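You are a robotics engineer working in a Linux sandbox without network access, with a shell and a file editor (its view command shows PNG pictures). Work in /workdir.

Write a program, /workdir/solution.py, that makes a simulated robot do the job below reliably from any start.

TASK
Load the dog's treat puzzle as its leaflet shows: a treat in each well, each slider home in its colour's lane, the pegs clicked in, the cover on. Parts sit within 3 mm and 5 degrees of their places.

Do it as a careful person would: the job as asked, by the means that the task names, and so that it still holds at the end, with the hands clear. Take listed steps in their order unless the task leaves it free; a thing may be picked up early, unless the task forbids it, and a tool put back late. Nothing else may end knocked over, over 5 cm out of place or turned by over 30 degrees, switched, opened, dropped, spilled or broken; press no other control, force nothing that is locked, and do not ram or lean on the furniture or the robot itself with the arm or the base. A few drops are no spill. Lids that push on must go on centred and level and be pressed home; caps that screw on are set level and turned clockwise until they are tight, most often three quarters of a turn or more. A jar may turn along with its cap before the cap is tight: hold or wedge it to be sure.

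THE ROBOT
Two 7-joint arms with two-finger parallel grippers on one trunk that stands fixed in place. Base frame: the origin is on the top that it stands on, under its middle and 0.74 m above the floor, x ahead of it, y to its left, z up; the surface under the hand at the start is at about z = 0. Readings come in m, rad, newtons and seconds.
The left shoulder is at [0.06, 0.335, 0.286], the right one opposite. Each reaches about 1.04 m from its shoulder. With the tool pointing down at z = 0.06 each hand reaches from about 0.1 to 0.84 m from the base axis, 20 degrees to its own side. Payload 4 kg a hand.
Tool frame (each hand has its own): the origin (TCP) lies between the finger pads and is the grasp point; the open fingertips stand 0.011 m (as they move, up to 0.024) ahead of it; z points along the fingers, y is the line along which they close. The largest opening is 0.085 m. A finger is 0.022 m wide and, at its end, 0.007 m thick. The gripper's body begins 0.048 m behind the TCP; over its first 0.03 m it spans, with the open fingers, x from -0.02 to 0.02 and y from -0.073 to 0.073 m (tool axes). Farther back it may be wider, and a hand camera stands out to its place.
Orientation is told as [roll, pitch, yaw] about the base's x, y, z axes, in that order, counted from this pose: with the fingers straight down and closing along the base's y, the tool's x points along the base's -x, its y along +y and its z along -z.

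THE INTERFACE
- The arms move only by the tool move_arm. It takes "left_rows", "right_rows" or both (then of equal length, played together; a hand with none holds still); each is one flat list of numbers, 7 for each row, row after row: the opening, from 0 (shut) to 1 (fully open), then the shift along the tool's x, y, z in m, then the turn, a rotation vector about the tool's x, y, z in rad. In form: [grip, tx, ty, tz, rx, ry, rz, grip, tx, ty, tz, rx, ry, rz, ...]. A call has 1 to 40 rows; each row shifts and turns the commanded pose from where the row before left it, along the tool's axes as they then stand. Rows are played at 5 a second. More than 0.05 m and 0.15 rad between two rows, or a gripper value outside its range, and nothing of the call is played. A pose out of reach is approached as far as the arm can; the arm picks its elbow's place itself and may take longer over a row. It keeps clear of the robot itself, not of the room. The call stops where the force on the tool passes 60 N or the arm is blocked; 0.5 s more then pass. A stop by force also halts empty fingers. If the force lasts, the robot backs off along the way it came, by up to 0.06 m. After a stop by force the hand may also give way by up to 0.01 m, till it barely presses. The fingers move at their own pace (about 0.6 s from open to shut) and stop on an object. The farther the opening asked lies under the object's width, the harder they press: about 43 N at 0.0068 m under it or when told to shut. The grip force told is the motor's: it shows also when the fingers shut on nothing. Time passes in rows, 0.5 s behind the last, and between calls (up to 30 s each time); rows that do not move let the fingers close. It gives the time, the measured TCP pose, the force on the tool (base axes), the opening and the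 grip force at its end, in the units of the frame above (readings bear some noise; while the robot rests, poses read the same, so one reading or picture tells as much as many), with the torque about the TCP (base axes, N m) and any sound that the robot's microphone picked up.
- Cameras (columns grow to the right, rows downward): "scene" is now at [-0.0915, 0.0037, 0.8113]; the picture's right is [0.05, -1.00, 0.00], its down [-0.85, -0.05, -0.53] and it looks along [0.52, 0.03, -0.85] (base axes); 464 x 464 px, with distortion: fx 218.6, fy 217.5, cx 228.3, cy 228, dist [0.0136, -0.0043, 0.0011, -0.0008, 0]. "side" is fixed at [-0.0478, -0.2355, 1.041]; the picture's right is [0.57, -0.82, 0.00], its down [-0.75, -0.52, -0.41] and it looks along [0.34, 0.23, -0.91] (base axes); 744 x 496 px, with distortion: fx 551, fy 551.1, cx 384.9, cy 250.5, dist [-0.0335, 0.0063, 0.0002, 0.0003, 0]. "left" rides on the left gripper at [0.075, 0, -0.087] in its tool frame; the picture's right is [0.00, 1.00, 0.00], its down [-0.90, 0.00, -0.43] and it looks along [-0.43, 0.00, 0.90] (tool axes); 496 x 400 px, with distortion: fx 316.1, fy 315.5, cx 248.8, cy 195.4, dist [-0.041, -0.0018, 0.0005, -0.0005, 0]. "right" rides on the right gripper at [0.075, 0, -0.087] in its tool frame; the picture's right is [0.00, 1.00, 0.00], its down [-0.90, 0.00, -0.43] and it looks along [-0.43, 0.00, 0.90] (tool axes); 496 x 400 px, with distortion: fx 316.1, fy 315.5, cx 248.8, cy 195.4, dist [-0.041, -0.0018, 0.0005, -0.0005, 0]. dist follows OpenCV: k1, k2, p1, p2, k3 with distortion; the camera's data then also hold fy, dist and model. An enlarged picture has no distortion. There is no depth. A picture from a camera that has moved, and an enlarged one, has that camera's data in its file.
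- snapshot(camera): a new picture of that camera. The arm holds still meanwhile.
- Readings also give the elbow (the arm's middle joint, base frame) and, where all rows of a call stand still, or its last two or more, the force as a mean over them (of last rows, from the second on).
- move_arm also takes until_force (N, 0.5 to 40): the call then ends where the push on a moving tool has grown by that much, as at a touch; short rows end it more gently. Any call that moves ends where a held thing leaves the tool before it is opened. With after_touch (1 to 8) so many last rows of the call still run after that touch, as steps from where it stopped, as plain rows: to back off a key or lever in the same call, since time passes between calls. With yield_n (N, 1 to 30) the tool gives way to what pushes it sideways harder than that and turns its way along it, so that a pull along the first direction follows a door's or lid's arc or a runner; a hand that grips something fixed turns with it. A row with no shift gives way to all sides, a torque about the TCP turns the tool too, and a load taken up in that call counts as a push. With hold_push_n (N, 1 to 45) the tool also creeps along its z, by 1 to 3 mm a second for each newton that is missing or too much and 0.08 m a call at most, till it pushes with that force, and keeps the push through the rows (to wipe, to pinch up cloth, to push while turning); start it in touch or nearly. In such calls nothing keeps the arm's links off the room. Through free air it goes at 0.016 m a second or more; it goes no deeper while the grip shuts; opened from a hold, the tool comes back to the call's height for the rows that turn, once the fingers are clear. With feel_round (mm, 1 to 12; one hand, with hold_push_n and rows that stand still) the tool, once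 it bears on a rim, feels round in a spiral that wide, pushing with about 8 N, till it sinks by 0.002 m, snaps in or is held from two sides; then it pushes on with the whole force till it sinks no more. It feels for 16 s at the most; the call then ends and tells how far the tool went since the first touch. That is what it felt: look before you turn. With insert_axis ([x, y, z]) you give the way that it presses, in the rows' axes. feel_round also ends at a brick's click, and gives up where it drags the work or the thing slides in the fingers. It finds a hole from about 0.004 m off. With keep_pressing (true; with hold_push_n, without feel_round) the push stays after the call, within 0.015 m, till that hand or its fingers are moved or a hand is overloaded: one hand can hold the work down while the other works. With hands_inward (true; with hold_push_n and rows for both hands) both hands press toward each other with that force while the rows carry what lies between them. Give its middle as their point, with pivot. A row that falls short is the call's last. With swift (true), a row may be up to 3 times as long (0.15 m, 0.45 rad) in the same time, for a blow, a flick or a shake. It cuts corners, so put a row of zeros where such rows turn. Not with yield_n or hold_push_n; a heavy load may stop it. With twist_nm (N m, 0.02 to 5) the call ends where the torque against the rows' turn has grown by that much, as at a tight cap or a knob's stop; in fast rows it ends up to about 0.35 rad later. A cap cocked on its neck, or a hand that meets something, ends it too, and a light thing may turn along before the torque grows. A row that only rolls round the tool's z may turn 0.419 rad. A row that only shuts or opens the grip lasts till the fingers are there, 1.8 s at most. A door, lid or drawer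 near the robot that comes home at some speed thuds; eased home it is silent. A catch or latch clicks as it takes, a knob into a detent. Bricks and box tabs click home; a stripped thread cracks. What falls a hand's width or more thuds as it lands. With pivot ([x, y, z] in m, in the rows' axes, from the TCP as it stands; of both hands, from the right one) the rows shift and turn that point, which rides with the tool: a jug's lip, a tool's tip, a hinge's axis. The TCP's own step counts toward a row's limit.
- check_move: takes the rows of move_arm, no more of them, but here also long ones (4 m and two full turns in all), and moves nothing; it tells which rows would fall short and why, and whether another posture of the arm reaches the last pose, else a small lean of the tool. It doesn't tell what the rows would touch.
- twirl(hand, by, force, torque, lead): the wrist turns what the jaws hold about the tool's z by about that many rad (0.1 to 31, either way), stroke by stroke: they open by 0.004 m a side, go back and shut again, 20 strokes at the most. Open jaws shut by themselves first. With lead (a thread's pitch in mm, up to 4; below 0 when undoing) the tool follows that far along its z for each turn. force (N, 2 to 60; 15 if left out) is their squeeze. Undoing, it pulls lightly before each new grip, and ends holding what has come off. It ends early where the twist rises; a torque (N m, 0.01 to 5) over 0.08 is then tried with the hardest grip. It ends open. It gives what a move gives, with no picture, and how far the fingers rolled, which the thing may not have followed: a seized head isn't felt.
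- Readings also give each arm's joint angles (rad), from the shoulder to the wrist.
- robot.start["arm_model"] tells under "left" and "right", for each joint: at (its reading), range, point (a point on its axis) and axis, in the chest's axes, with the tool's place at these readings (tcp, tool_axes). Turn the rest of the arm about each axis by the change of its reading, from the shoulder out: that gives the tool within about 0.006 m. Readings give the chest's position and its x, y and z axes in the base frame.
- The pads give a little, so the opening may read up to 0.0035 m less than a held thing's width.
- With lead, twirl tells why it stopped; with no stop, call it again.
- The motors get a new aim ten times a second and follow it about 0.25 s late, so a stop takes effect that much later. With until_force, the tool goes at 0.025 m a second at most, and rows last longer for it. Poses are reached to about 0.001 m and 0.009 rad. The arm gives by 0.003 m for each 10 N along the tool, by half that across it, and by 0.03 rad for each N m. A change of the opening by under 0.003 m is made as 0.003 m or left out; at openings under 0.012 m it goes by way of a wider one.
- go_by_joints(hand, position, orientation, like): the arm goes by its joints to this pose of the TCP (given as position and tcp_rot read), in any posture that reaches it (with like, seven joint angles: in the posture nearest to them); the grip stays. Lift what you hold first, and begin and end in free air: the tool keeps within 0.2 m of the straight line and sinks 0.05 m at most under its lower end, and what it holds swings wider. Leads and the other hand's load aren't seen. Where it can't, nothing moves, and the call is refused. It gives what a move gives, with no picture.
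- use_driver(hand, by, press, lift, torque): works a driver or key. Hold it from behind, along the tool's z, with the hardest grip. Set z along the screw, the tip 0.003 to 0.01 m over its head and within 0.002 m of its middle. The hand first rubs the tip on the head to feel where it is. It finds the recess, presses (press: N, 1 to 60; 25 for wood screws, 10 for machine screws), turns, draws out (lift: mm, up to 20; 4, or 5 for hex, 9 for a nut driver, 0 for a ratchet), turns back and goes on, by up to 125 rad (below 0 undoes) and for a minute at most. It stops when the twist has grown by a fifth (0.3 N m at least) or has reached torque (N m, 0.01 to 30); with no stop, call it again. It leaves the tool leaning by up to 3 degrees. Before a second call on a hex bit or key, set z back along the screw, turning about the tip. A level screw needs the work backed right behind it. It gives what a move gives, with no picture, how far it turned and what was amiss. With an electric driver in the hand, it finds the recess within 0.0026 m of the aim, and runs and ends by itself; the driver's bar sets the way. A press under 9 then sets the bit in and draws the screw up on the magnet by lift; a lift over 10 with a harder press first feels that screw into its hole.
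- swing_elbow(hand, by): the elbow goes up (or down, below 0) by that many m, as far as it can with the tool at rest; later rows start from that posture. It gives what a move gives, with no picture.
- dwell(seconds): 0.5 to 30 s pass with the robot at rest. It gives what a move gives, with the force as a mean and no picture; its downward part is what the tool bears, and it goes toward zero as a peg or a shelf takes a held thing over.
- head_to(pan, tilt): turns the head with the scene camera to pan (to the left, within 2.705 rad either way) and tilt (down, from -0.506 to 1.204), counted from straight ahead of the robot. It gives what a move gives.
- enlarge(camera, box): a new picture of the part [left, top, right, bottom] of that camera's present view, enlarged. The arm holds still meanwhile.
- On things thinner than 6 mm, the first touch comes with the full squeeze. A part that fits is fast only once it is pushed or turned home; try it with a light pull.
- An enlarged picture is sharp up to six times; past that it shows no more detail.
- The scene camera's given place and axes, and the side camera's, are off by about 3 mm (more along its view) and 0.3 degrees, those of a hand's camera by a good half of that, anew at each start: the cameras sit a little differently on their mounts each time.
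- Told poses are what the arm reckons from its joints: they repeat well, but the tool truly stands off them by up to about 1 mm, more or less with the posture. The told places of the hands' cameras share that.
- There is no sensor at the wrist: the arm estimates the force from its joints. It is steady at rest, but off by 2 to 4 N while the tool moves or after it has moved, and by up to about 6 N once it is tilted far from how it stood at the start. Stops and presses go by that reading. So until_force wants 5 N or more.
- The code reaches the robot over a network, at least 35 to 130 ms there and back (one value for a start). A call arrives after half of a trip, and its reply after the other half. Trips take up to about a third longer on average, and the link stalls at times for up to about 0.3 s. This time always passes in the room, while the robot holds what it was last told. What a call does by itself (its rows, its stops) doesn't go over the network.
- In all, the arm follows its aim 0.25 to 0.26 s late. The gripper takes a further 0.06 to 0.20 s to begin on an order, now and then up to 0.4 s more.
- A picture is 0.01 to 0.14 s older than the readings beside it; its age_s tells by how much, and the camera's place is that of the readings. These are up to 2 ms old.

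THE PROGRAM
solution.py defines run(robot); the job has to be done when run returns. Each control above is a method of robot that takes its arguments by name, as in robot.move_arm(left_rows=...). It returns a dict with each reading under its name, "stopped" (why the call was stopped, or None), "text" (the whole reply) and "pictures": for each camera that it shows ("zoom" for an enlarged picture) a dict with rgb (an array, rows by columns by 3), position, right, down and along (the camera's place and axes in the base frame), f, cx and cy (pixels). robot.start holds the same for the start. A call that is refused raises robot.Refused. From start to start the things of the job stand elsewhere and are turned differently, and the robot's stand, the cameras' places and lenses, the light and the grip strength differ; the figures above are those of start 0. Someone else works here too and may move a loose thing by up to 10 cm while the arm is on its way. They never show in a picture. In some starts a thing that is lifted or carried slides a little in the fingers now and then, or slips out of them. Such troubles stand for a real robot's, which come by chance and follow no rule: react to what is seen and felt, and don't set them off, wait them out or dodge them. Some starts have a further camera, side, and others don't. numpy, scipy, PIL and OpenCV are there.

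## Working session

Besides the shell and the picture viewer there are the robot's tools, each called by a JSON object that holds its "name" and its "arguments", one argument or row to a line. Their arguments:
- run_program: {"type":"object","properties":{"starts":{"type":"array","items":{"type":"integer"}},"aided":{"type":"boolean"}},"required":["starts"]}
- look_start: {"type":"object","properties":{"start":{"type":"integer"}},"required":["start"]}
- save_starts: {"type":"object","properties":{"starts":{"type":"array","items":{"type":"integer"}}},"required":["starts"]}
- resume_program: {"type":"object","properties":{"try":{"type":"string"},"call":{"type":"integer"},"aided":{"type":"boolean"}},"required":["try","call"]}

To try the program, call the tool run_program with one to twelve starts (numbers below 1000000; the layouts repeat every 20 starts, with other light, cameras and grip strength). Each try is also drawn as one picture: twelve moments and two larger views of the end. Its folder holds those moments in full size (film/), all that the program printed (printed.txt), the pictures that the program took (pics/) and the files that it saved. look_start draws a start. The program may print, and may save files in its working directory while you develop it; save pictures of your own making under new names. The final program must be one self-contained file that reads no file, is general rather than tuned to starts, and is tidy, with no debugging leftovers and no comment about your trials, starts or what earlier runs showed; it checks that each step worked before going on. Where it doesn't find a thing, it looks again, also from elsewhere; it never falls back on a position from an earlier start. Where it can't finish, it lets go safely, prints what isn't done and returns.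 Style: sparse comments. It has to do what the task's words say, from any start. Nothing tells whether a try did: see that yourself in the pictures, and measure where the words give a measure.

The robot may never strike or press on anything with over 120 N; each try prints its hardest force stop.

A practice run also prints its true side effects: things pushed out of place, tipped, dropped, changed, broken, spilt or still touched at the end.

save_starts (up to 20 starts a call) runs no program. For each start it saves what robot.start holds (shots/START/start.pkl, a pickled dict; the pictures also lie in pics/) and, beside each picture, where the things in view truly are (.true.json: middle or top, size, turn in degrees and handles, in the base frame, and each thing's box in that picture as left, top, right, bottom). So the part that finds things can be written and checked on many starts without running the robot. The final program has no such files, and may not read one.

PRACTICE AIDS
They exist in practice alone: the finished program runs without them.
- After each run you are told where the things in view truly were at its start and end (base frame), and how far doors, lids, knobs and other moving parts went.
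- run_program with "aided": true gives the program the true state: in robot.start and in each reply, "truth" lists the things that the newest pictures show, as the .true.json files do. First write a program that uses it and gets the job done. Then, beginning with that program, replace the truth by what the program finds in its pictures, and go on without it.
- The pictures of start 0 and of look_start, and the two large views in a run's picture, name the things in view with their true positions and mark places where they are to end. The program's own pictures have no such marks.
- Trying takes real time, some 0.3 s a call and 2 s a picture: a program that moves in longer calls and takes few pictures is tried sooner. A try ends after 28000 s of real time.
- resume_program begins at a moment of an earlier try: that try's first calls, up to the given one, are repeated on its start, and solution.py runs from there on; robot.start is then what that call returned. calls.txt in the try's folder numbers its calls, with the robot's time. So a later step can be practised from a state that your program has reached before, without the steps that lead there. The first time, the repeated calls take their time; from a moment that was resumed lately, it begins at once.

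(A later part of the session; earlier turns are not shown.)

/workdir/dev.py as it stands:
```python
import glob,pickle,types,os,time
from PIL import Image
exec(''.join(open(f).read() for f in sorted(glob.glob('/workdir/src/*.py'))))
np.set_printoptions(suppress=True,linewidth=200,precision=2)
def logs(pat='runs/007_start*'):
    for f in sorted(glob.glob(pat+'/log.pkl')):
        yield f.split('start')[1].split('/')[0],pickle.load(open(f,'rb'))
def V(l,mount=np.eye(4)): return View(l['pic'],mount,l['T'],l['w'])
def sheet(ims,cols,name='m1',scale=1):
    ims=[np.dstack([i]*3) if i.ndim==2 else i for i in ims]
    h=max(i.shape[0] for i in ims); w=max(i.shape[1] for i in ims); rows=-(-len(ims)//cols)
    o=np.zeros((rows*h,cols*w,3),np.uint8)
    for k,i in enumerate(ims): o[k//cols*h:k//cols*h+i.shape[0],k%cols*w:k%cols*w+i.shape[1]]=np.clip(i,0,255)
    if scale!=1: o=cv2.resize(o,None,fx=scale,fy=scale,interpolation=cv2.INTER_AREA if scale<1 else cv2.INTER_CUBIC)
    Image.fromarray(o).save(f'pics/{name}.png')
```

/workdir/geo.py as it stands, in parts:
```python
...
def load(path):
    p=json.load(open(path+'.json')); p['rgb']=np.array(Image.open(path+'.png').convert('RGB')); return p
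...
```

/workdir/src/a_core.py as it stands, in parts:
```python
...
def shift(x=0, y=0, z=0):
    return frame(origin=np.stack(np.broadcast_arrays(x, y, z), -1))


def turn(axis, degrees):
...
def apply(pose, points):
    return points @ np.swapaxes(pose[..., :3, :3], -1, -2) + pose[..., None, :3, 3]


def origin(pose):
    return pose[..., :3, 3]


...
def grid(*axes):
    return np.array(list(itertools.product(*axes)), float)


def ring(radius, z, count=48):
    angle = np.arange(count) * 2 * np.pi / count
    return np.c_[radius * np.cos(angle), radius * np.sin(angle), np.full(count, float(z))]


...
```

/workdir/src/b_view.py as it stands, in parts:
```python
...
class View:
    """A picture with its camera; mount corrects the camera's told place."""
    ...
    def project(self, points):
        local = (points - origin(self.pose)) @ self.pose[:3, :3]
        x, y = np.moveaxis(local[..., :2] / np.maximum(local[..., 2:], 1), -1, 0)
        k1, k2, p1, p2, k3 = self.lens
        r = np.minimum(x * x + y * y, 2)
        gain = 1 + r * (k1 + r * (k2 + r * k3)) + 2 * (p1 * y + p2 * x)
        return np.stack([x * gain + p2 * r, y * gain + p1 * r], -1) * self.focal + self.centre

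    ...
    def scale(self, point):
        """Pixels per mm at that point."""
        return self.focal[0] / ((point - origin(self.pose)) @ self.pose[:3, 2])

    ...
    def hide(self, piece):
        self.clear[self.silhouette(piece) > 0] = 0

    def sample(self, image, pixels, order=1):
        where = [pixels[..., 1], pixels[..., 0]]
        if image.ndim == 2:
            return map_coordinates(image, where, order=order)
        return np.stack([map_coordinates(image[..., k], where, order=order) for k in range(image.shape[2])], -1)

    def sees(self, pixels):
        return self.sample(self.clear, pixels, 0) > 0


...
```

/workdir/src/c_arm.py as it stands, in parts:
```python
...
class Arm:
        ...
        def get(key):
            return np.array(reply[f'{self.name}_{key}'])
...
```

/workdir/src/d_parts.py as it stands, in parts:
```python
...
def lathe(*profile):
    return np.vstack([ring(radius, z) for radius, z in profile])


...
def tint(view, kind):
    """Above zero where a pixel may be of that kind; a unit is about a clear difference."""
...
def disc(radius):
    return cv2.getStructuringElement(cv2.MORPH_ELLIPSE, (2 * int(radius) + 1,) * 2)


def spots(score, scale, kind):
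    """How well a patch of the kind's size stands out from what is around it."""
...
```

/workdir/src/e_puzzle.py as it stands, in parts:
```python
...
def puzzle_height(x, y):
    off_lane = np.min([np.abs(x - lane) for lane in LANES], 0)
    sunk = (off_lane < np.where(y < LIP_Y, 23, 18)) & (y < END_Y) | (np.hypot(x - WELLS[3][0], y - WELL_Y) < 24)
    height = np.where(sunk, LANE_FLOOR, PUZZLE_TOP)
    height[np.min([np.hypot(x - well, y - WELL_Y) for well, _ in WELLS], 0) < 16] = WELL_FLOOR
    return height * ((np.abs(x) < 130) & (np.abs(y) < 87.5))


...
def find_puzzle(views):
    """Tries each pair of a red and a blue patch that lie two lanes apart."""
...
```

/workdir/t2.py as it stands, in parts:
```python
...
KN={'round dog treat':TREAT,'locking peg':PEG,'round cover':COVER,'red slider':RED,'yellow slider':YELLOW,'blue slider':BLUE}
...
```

```bash
cd /workdir && cat > t3.py <<'E'
from t2 import *
M=pickle.load(open('mounts.pkl','rb'))
ims=[]
import matplotlib
E
cat > t3.py <<'E'
from t2 import *
M=pickle.load(open('mounts.pkl','rb'))
ims=[]
for n,d in list(logs()):
    vs=[V(l,M[n,l['arm']]) for l in d['log'][:5]]
    t=[t for t in d['truth'] if t['name']=='treat board'][0]; B=shift(*(1000*np.array(t['centre'][:2])))@turn('z',t['yaw'])
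    v=min(vs[:1]+vs[3:],key=lambda v:abs(v.pose[1,3]+60-B[1,3]))
    X,Y=np.meshgrid(np.arange(-100,100,.5),np.arange(100,30,-.5)); P=apply(B,np.dstack([X,Y,X*0+24]))
    im=v.sample(v.rgb,v.project(P)); im[::20,::20]=(0,255,255); im[:,200]=(255,0,0); ims.append(im)
    ys=np.arange(380,700,4.); P=np.dstack(np.meshgrid(np.arange(200,430,10.),ys,[0.])); P=P.reshape(len(ys),-1,3); v=vs[0]; u=v.project(P); ok=v.sees(u)
    pr=[np.array([np.median(a[o]) if o.any() else np.nan for a,o in zip(v.sample(F,u),ok)]) for F in (v.warmth,v.redness)]
    oil=[t for t in d['truth'] if 'oil' in t['name']][0]['centre'][1]*1000; k=int((oil+250+585-380)/4)
    print(n,ys[k],(pr[0][[k-12,k-8,k-4,k-2,k-1,k,k+1,k+2,k+4,k+8,k+12]]),pr[1][[k-8,k+8]])
sheet(ims[:6],3)
E
python3 t3.py
```

```text
40 584.0 [0.67 0.83 0.78 0.87 0.91 0.81 0.87 0.67 0.27 0.2  0.19] [0.33 0.13]
41 532.0 [0.63 0.73 0.71 0.7  0.75 0.8  0.81 0.73 0.3  0.2  0.19] [0.35 0.18]
42 432.0 [0.75 0.88 0.87 0.88 0.95 1.01 1.04 1.12 0.53 0.24 0.23] [0.38 0.19]
43 632.0 [0.82 0.92 0.9  0.9  0.94 1.02 0.96 0.94 0.52 0.28 0.25] [0.4  0.22]
44 632.0 [0.68 0.78 0.74 0.77 0.85 0.89 0.77 0.63 0.32 0.21 0.2 ] [0.38 0.2 ]
45 584.0 [0.61 0.69 0.71 0.74 0.75 0.74 0.94 0.61 0.19 0.12 0.11] [0.35 0.15]
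46 532.0 [0.75 0.87 0.88 0.88 0.93 0.97 0.97 1.1  0.53 0.2  0.18] [0.35 0.15]
49 632.0 [0.66 0.76 0.76 0.76 0.8  0.84 0.83 0.88 0.42 0.27 0.26] [0.36 0.2 ]
50 432.0 [0.7  0.79 0.82 0.8  0.83 0.89 0.88 1.09 0.39 0.19 0.19] [0.38 0.17]
51 632.0 [0.83 0.98 0.95 0.95 1.05 1.11 1.06 1.18 0.51 0.28 0.25] [0.4  0.22]
54 432.0 [0.75 0.93 0.92 0.97 1.05 1.11 0.85 1.04 0.58 0.25 0.23] [0.36 0.18]
55 584.0 [0.6  0.64 0.63 0.65 0.7  0.66 0.66 0.51 0.24 0.2  0.19] [0.34 0.17]
```

View /workdir/pics/m1.png

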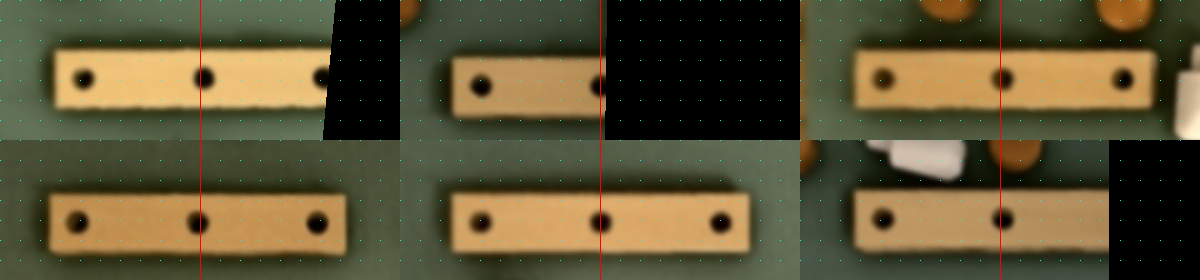

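```bash
cd /workdir && cat > src/f_scene.py <<'E'


# ---------------------------------------------------------------- the table top

CELL, CORNER = 2., np.array([-200., -860.])
FLOOR_PLAN = np.dstack([*(np.mgrid[:480, :800] * CELL + CORNER[:, None, None]), np.zeros((480, 800))])
BOARD_TOP, STAND_TOP, TALL = 10., 24., 900.
POSTS = [(0, 0, 52), (60, 330, 52), (60, -330, 52)]
STOCK = {TREAT: 4, RED: 1, YELLOW: 1, BLUE: 1, PEG: 3, COVER: 1}


def cells(points):
    index = np.rint((points[..., :2] - CORNER) / CELL).astype(int)
    return index[..., 0].clip(0, FLOOR_PLAN.shape[0] - 1), index[..., 1].clip(0, FLOOR_PLAN.shape[1] - 1)


def plan_in(pose):
    return np.moveaxis(apply(inv(pose), FLOOR_PLAN)[..., :2], -1, 0)


def rectangle(pose, half_x, half_y):
    x, y = plan_in(pose)
    return (np.abs(x) < half_x) & (np.abs(y) < half_y)


def overhead(view, image, height, missing):
    """The image as laid on a level plane at that height."""
    points = FLOOR_PLAN + [0, 0, height]
    pixels = view.project(points)
    return np.where(view.sees(pixels) & (view.scale(points) > 0), view.sample(image, pixels), missing)


def mosaic(views, feature, height):
    layers = np.array([overhead(view, feature(view).astype(np.float32), height, np.nan) for view in views])
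    distance = np.array([norm(FLOOR_PLAN - origin(view.pose), axis=-1) for view in views]) + 1e4 * np.isnan(layers)
    return np.nan_to_num(np.take_along_axis(layers, distance.argmin(0)[None], 0)[0])


def greenness(view):
    return np.minimum(-view.redness - 0.03, view.warmth + 0.12) / 0.06


class Part:
    def __init__(self, kind, pose, fitted=True):
        self.kind, self.pose, self.fitted = kind, pose, fitted

    def pieces(self):
        if self.fitted:
            return [apply(self.pose, piece) for piece in self.kind.pieces]
        return [ring(self.kind.radius, self.kind.top) + origin(self.pose)]


class Scene:
    """Heights of everything on the table, and the loose parts."""

    def __init__(self):
        self.puzzle, self.boards, self.stands, self.leaflets = None, [], [], []
        self.wall = 440.
        self.loose, self.seated = [], []
        self.fixtures = np.zeros(FLOOR_PLAN.shape[:2])

    def read_fixtures(self, views):
        self.read_boards(views)
        self.read_leaflets(views)
        x, y = plan_in(np.eye(4))
        wood = mosaic(views, lambda view: view.warmth > 0.45, 0)[(x[:, 0] > 200) & (x[:, 0] < 420)].mean(0) > 0.5
        self.wall = y[0][wood].max(initial=self.wall)
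        height = np.zeros_like(x)
        for board in self.boards:
            height[rectangle(board, 110, 120)] = BOARD_TOP
        for stand in self.stands:
            height[rectangle(stand, 75, 15)] = STAND_TOP
        for leaflet in self.leaflets:
            depth, across = plan_in(leaflet)
            height = np.maximum(height, np.where((depth > 0) & (np.abs(across) < 215), np.minimum(2 * depth + 4, 270), 0))
        for post_x, post_y, radius in POSTS:
            height[np.hypot(x - post_x, y - post_y) < radius] = TALL if post_y == 0 else 340
        height[(y > self.wall) | (x > max((leaflet[0, 3] for leaflet in self.leaflets), default=440) + 185)] = TALL
        self.fixtures = height

    def read_boards(self, views):
        green = mosaic(views, lambda view: greenness(view) > 0, BOARD_TOP)
        solid = cv2.morphologyEx((green > 0.5).astype(np.uint8), cv2.MORPH_OPEN, disc(2))
        count, labels = cv2.connectedComponents(cv2.dilate(solid, disc(4)))
        self.boards, self.stands = [], []
        for label in range(1, count):
            centre, size, angle = cv2.minAreaRect(FLOOR_PLAN[(labels == label) & (solid > 0), :2].astype(np.float32))
            if 180 < min(size) and max(size) < 280:
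                self.boards.append(shift(*centre) @ turn('z', angle + 90 * (size[0] > size[1])))
                for quarter in range(0, 360, 90):
                    stand = self.boards[-1] @ turn('z', quarter) @ shift(y=60)
                    if green[rectangle(stand, 70, 9)].mean() < 0.15:
                        self.stands.append(stand)

    def read_leaflets(self, views):
        """Their feet are the two long edges where wood gives way to paper."""
        paper = mosaic(views, lambda view: np.clip((0.5 - view.saturation) / 0.15, 0, 1) * (greenness(view) < 0), 0)
        edges = []
        for angle in np.arange(-12, 12.1, 0.75):
            turned = paper[cells(apply(turn('z', angle), FLOOR_PLAN))].astype(np.float32)
            step = cv2.blur(np.roll(turned, -2, 0) - np.roll(turned, 2, 0), (int(420 / CELL), 3))
            step[(FLOOR_PLAN[..., 0] < 330) | (FLOOR_PLAN[..., 0] > 620)] = 0
            edges += [(step[row, column], turn('z', angle) @ shift(*FLOOR_PLAN[row, column]))
                      for column, row in enumerate(step.argmax(0)) if step[row, column] > 0.25]
        self.leaflets = []
        for _, pose in sorted(edges, key=lambda edge: -edge[0]):
            if all(abs(pose[1, 3] - other[1, 3]) > 400 for other in self.leaflets):
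                self.leaflets.append(pose)

    def ground(self):
        if self.puzzle is None:
            return self.fixtures.copy()
        return np.maximum(self.fixtures, puzzle_height(*plan_in(self.puzzle)))

    def others(self, without=None):
        seated = [Part(part.kind, self.puzzle @ part.pose) for part in self.seated if part is not without]
        return seated + [part for part in self.loose if part is not without]

    def heights(self, without=None):
        height = self.ground()
        for part in self.others(without):
            for piece in part.pieces():
                mask = np.zeros(height.shape, np.uint8)
                cv2.fillConvexPoly(mask, cv2.convexHull(np.c_[cells(piece)[::-1]].astype(np.int32)), 1)
                height = np.maximum(height, mask * piece[:, 2].max())
        return height

    def mask(self, view):
        """Hides the leaflets and the robot's posts, which look like pegs."""
        for leaflet in self.leaflets:
            view.hide(apply(leaflet, np.r_[grid((-1.5, 190), (-215, 215), (0,)), grid((100,), (-215, 215), (200,))]))
        for x, y, radius in POSTS:
            view.hide(lathe((radius, 0), (radius, min(250, view.pose[2, 3] - 80))) + [x, y, 0])
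        return view

    def sightings(self, views, kind, on_puzzle):
        """Places that look like that kind, the likeliest first."""
        allowed = (self.fixtures < 60) & (FLOOR_PLAN[..., 1] < self.wall - 15) & (FLOOR_PLAN[..., 1] > self.wall - 1190)
        allowed &= rectangle(self.puzzle, 130, 87.5) if on_puzzle else ~rectangle(self.puzzle, 134, 92)
        height, found = (PUZZLE_TOP if on_puzzle else 12) + kind.top / 2, []
        for view in views:
            standing = spots(overhead(view, tint(view, kind).astype(np.float32), height, -3), 1 / CELL, kind) * allowed
            standing = np.minimum(standing, 2) + 0.05 * standing
            for _ in range(6):
                peak = np.unravel_index(standing.argmax(), standing.shape)
                if standing[peak] < 0.2:
                    break
                point = FLOOR_PLAN[peak] + [0, 0, height]
                slant = norm((point - origin(view.pose))[:2]) / view.pose[2, 3]
                found.append((standing[peak] - slant, point))
                standing[norm(FLOOR_PLAN[..., :2] - point[:2], axis=-1) < 1.6 * kind.radius] = 0
        places = []
        for _, point in sorted(found, key=lambda entry: -entry[0]):
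            if all(norm(point - other) > 1.5 * kind.radius for other in places):
                places.append(point)
        return places
E
cat > t3.py <<'E'
from t2 import *
M=pickle.load(open('mounts.pkl','rb'))
ims=[]
for n,d in list(logs()):
    vs=[V(l,M[n,l['arm']]) for l in d['log'][:5]]; t0=time.time()
    S=Scene(); S.puzzle=find_puzzle(vs); S.read_fixtures(vs); t1=time.time()
    T={t['name']:t for t in d['truth']}; s=f'{n} wall {S.wall-1000*T["oil lamp leaflet"]["centre"][1]-850:.0f} stands {len(S.stands)}'
    for nm,L,off in (('treat board',S.boards,0),('slider board',S.boards,0),('treat puzzle leaflet',S.leaflets,96.5),('oil lamp leaflet',S.leaflets,96.5)):
        c=1000*np.array(T[nm]['centre'][:2]); b=min(L,key=lambda b:norm(origin(b)[:2]-c))@shift(off)
        s+=f" {(origin(b)[:2]-c).round()} {(np.degrees(np.arctan2(b[1,0],b[0,0]))-T[nm]['yaw']+45)%90-45:.1f}"
    print(s,len(S.boards),len(S.leaflets)); s='    '
    for v in vs: S.mask(v)
    for nm,kind in KN.items():
        tr=[1000*np.array(t['centre']) for t in d['truth'] if t['name']==nm]; pl=S.sightings(vs,kind,False)
        s+=kind.name[:3]+str([int(e) if e<25 else tuple(int(k) for k in p[:2]) for p in pl for e in [min(norm((p-c)[:2]) for c in tr)]])+' '
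    print(s,f'{t1-t0:.1f} {time.time()-t1:.1f}')
E
python3 t3.py
```

```text
40 wall -6 stands 1 [ 1. -3.] 0.3 [-0.  1.] 0.0 [1. 1.] 0.8 [2. 0.] 0.0 2 2
    tre[1, 1, 2, 5, (282, -234), (350, 100), (408, -48), (416, -338), (174, -244), (458, -294), (252, -368), (454, -452), (460, -418), (396, 36), (446, -576), (566, -584), (40, -272), (440, 338)] peg[(372, -584), (328, -584), (414, -586), (284, -580), (214, -580), 3, 14, (64, -156), (-20, -580), 15, (46, -120), (104, -152), (108, 578), (68, 578), (144, -564), (156, 578)] cov[9] red[8] yel[19, (358, 238), (442, -218), (348, 330), (428, 308), (648, -558), (-48, 174)] blu[8]  1.4 2.1
41 wall -8 stands 1 [-3.  0.] 0.0 [-1.  1.] 0.3 [-0.  1.] 0.5 [ 2. -2.] 0.0 2 3
    tre[4, 0, (216, -404), 7, 6, (214, -442), (446, -10), (8, 70), (450, -292), (496, -292), (658, -44), (278, -234), (506, -344), (506, -500), (610, -78), (608, -48), (558, 522), (408, -446)] peg[8, 6, 18, (468, -632), (428, -630), (384, -630), (342, -628), (300, -628), (240, -626), (-54, 130), (-70, 168), (-56, 352), (-52, 312), (72, -628), (122, -608), (110, 526)] cov[14] red[12] yel[21, (400, 180), (398, 266), (574, -68)] blu[1]  1.2 1.8
42 wall -2 stands 1 [ 0. -1.] 0.0 [-1.  1.] 0.3 [2. 2.] 0.5 [ 2. -2.] 0.0 2 2
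    tre[2, 6, 2, (414, -44), 5, (304, -354), (272, -740), (200, -740), (500, -738), (150, 424), (466, 424), (12, 68), (456, -736), (104, 380)] peg[13, 7, 13, (292, -714), (338, -720), (386, -724), (142, -714), (184, -726), (72, -728), (278, 432), (192, 432), (234, 432)] cov[15] red[20] yel[(406, -10), 19, (312, 216), (320, 128), (60, 66)] blu[11]  1.2 1.7
43 wall 0 stands 1 [-1.  0.] 0.0 [1. 1.] 0.6 [2. 5.] 0.0 [4. 2.] 0.0 2 3
    tre[6, (358, -348), 4, (406, 272), 12, (392, -362), (8, 70), (406, 334), (598, -434), (442, -326), (142, -36), (406, 394), (510, -290), (498, -404), (12, -208), (-20, -274)] peg[(292, -538), (228, -538), (338, -538), (188, -538), (148, -538), (80, -532), 17, 14, 8, (-58, 140), (-54, 338), (34, 630), (78, 634)] cov[12] red[] yel[9, (404, 284), (472, 328), (408, 348), (218, 346), (386, 432)] blu[10]  1.2 1.8
44 wall -8 stands 1 [-0. -2.] 0.6 [0. 0.] -0.4 [-0.  3.] 0.2 [2. 0.] 0.0 2 3
    tre[3, 4, 4, 8, (404, -80), (414, -108), (178, 620), (420, -322), (448, -144), (454, -404), (444, -528), (458, -238), (262, 620), (450, 374)] peg[5, 7, (538, -534), (394, -538), (476, -544), (608, -538), (648, -546), (156, 366), (360, -516), (294, -518), (208, -516), (252, -518), (70, 626), (124, 626)] cov[10] red[13] yel[17, (352, 256), (352, 366), (430, -546)] blu[12]  1.2 1.8
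45 wall -8 stands 1 [ 1. -4.] 0.1 [0. 0.] 0.0 [3. 4.] -0.2 [2. 0.] 0.0 2 2
    tre[6, 3, (220, -308), 5, (468, -34), (220, -240), 4, (370, -86), (208, -340), (506, -294), (484, 190), (508, -444), (56, -264), (568, 568)] peg[13, 17, 3, (154, -504), (446, -578), (570, -580), (694, -584), (520, -576), (650, -582), (48, -568), (-50, 328), (-48, 132), (-46, 172), (194, -502), (78, 574), (120, 576), (124, -556), (282, 286)] cov[20] red[9] yel[20, (416, 256), (482, -294), (596, -16), (422, 318), (400, 376)] blu[12]  1.2 1.9
46 wall -2 stands 1 [0. 1.] 0.4 [-1.  2.] 0.3 [2. 3.] 0.0 [2. 2.] 0.0 2 3
    tre[4, 8, 3, (488, -624), (456, -44), (398, -288), (316, 68), 5, (4, 74), (454, -86), (402, -334), (454, -290), (418, -314), (382, -308), (506, -346), (496, -290), (616, -76), (164, 384)] peg[15, 12, 5, (480, -454), (-54, 338), (-58, 140), (436, -626), (396, -630), (476, -624), (450, -400), (352, -624), (276, -626), (236, -624), (68, -638), (82, 532), (274, 532)] cov[18] red[12] yel[9, (392, 178), (394, 258), (584, -62), (488, -296), (466, 216), (136, -292), (-26, 122)] blu[15]  1.2 1.9
49 wall -4 stands 1 [ 1. -3.] -0.0 [0. 1.] -0.2 [4. 3.] 0.0 [2. 0.] 0.0 2 4
    tre[8, (254, -336), 9, (282, -342), 8, (382, 166), (466, 18), (476, -524), (492, -142), 4, (456, -130), (450, -196), (228, -330), (436, -292), (176, -318), (494, -402), (462, 74), (6, 72)] peg[(338, -542), (298, -542), (254, -536), 5, (408, -540), (474, -536), (208, -536), 18, (170, -520), (-66, 142), (-56, 334), 15, (-46, 294), (-74, 370), (48, 630)] cov[9] red[13] yel[9, (476, -212), (394, 268), (592, 68), (404, 420)] blu[12]  1.2 1.8
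50 wall -4 stands 1 [2. 0.] 0.0 [1. 2.] 0.3 [4. 2.] 0.0 [2. 0.] -0.8 2 3
    tre[6, 6, (356, -46), (312, -342), (280, -334), (302, -312), (386, -98), (12, 68), 9, (224, -340), (326, -312), 2, (434, -742), (64, -244), (40, 50), (456, -726), (-76, 374)] peg[20, 9, 21, (450, -560), (390, -716), (444, -718), (464, -600), (350, -710), (494, -652), (-6, -644), (-46, -644), (178, -716), (-42, -594), (-2, -596), (180, 424), (220, 424), (126, 430)] cov[23] red[11] yel[14, (362, 82), (432, 80), (366, 192), (432, 166)] blu[10]  1.2 1.7
51 wall -2 stands 1 [ 1. -1.] 0.4 [ 1. -0.] 0.4 [2. 4.] -0.5 [2. 0.] 0.0 2 3
    tre[3, 9, (426, -296), 7, (154, 434), (436, -354), (438, -320), (400, -188), (338, 334), (424, -180), (224, -346), (102, -38), (136, -320), (60, -38), (342, 394)] peg[2, (364, -374), 19, 19, (302, -534), (256, -534), (212, -534), (398, -358), (338, -520), (170, -540), (-16, -532), (370, -240), 21] cov[8] red[10] yel[11, (448, -298), (342, 284), (450, -370), (336, 370), (340, 436), (270, 434)] blu[5]  1.2 1.8
54 wall -2 stands 1 [-1. -1.] 0.1 [  2. 593.] -11.9 [-0.  1.] 0.0 [  4. -12.] 0.0 1 2
    tre[4, 7, (460, -450), 2, 7, (480, 256), (540, -180), (70, -264), (2, 74), (466, -376), (482, 226), (122, -308), (496, -718), (518, -640)] peg[13, 8, 19, (-54, 132), (-52, 308), (-82, 164), (-54, 350), (112, -716), (156, -730), (196, -722), (236, -720), (-52, -616), (304, -716), (366, -714), (-82, 380), (284, 432)] cov[7] red[9] yel[(392, 140), (466, 184), 21, (392, 82), (468, 106)] blu[3]  1.1 1.7
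55 wall -8 stands 1 [ 1. -3.] -0.1 [0. 1.] -0.1 [3. 1.] -0.2 [2. 0.] 0.0 2 3
    tre[2, 6, 6, 3, (216, -244), (208, -216), (10, 68), (486, -578), (466, -322), (504, -292), (478, -216), (48, -266), (568, 572)] peg[4, 7, (476, -588), (424, -588), (384, -586), (338, -580), (-48, 144), (248, -578), (2, -596), (-48, 308), 13, (194, 446), (254, 448), (288, -566), (388, 448), (-68, 366), (202, -564), (82, 576)] cov[10] red[16] yel[19, (398, 316), (404, 240), (214, -150), (490, -208), (494, -320), (-24, 294), (580, -4), (468, 300), (162, 396)] blu[12]  1.2 1.9
```

```bash
cd /workdir && cat > t4.py <<'E'
from t2 import *
import collections
S=collections.defaultdict(list)
for n,d in list(logs())+list(logs('runs/006*')):
    for l in d['log']:
        v=View(l['pic'],tool=l.get('T'),width=l['w']) if 'T' in l else View(l['pic'])
        for t in d['truth']:
            nm=t['name']; c=1000*np.array(t['centre']); T=shift(*c)@turn('z',t['yaw'])
            if 'leaflet' in nm: continue
            if 'board' in nm: P=apply(T,grid(range(-90,91,30),range(-100,30,25),[0])); P[:,2]=10; nm='board'
            elif 'puzzle' in nm: P=apply(T,grid(range(70,125,10),range(-15,15,10),[19]))
            elif 'slider' in nm: P=apply(T,ring(14,-8,12))
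            elif 'cover' in nm: P=apply(T,ring(13,3,12))
            else: P=apply(T,ring(4,7,12))
            u=v.project(P); ok=v.sees(u)&(v.scale(P)>0)&(u[:,1]<(240 if l['tag']=='survey' else 400))
            if ok.mean()>0.9: S[nm].append([np.median(v.sample(F,u[ok],0)) for F in ((v.hue+30)%360-30,v.saturation,v.redness,v.warmth)])
for k,x in S.items(): print(k,len(x),*[np.percentile(np.array(x)[:,i],[0,3,50,97,100]) for i in range(4)])
E
python3 t4.py
```

```text
round dog treat 280 [27.21 28.28 29.88 32.02 37.86] [0.68 0.72 0.8  0.92 0.96] [0.26 0.44 0.5  0.58 0.68] [0.68 0.77 1.03 1.63 1.95]
locking peg 226 [28.45 30.29 35.73 48.53 59.61] [0.07 0.13 0.22 0.32 0.89] [0.   0.03 0.09 0.15 0.39] [0.07 0.07 0.16 0.23 1.31]
red slider 54 [ 2.98  3.51  7.91 12.6  35.15] [0.52 0.55 0.76 0.92 0.95] [0.39 0.65 1.   1.32 1.42] [0.05 0.09 0.3  1.04 1.27]
round cover 62 [275.44 281.37 302.89 318.4  319.8 ] [0.3  0.31 0.41 0.58 0.64] [0.34 0.35 0.46 0.81 0.94] [-0.89 -0.74 -0.47 -0.31 -0.29]
yellow slider 61 [33.74 34.9  39.56 43.95 44.66] [0.51 0.54 0.76 0.96 0.98] [0.19 0.21 0.28 0.41 0.44] [0.49 0.52 1.13 2.4  2.62]
blue slider 63 [ 28.24  35.41 212.16 215.17 216.9 ] [0.27 0.31 0.54 0.77 0.91] [-0.71 -0.68 -0.39  0.08  0.41] [-0.45 -0.44 -0.32  0.36  1.37]
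board 36 [ 39.23  65.02  85.78 130.97 151.32] [0.14 0.14 0.23 0.31 0.54] [-0.18 -0.17 -0.11 -0.02  0.26] [0.08 0.11 0.25 0.34 0.44]
treat puzzle 82 [30.53 32.2  34.41 36.41 40.87] [0.35 0.37 0.53 0.62 0.66] [0.12 0.16 0.25 0.31 0.38] [0.29 0.3  0.49 0.64 0.65]
```

```bash
cd /workdir && cat > t4.py <<'E'
from t2 import *
R=[]
for n,d in list(logs()):
  for arm in ('left','right'):
    import collections; S=collections.defaultdict(list)
    for l in d['log'][:5]:
        if l['arm']!=arm: continue
        v=V(l)
        for t in d['truth']:
            nm=t['name']; c=1000*np.array(t['centre']); T=shift(*c)@turn('z',t['yaw'])
            if 'leaflet' in nm: g=grid(range(-200,200,8),range(-90,-40,5)); P=apply(shift(*c[:2])@turn('z',t['yaw']),np.c_[g,(g[:,1]+96)*1.98]); nm='paper'
            elif 'board' in nm: P=apply(T,grid(range(-90,91,10),range(-100,30,10),[0])); P[:,2]=10; nm='board'
            elif 'puzzle' in nm: P=grid(range(120,440,10),range(-500,420,10),[0]); nm='table'
            elif 'peg' in nm: P=apply(T,ring(4,7,12)); nm='peg'
            else: continue
            u=v.project(P); ok=v.sees(u)&(v.scale(P)>0)&(u[:,1]<240)
            S[nm]+=np.c_[tuple(v.sample(F,u[ok],0) for F in (v.redness,v.warmth,v.hue))].tolist()
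    r=np.concatenate([np.median(S[k],0) if len(S[k]) else [np.nan]*3 for k in ('paper','board','table','peg')]); R.append(r)
R=np.array(R); print(np.nanmean(R,0),np.nanstd(R,0),sep='\n')
print(np.nanstd(R[:,[3,4,6,7,9,10]]-R[:,[0,1,0,1,0,1]],0)); print(R[np.argsort(R[:,3])][[0,1,2,-3,-2,-1]])
E
python3 t4.py
```

```text
[ 0.13  0.21 35.29 -0.12  0.22 96.19  0.28  0.5  34.18  0.09  0.16 37.17]
[ 0.04  0.06  2.51  0.04  0.05 18.86  0.05  0.1   1.77  0.02  0.03  4.36]
[0.03 0.05 0.03 0.08 0.03 0.06]
[[  0.08   0.11  34.44  -0.19   0.09 150.42   0.21   0.32  34.35    nan    nan    nan]
 [  0.08   0.16  39.3   -0.17   0.21 109.92   0.25   0.48  36.35    nan    nan    nan]
 [  0.1    0.17  37.75  -0.17   0.19 112.89   0.27   0.57  36.26   0.06   0.14  39.85]
 [  0.14   0.21  33.54  -0.07   0.27  76.37   0.3    0.44  31.5     nan    nan    nan]
 [  0.15   0.21  32.78  -0.05   0.21  75.06   0.35   0.62  32.8     nan    nan    nan]
 [  0.22   0.27  29.35  -0.03   0.34  65.31   0.45   0.74  30.      nan    nan    nan]]
```

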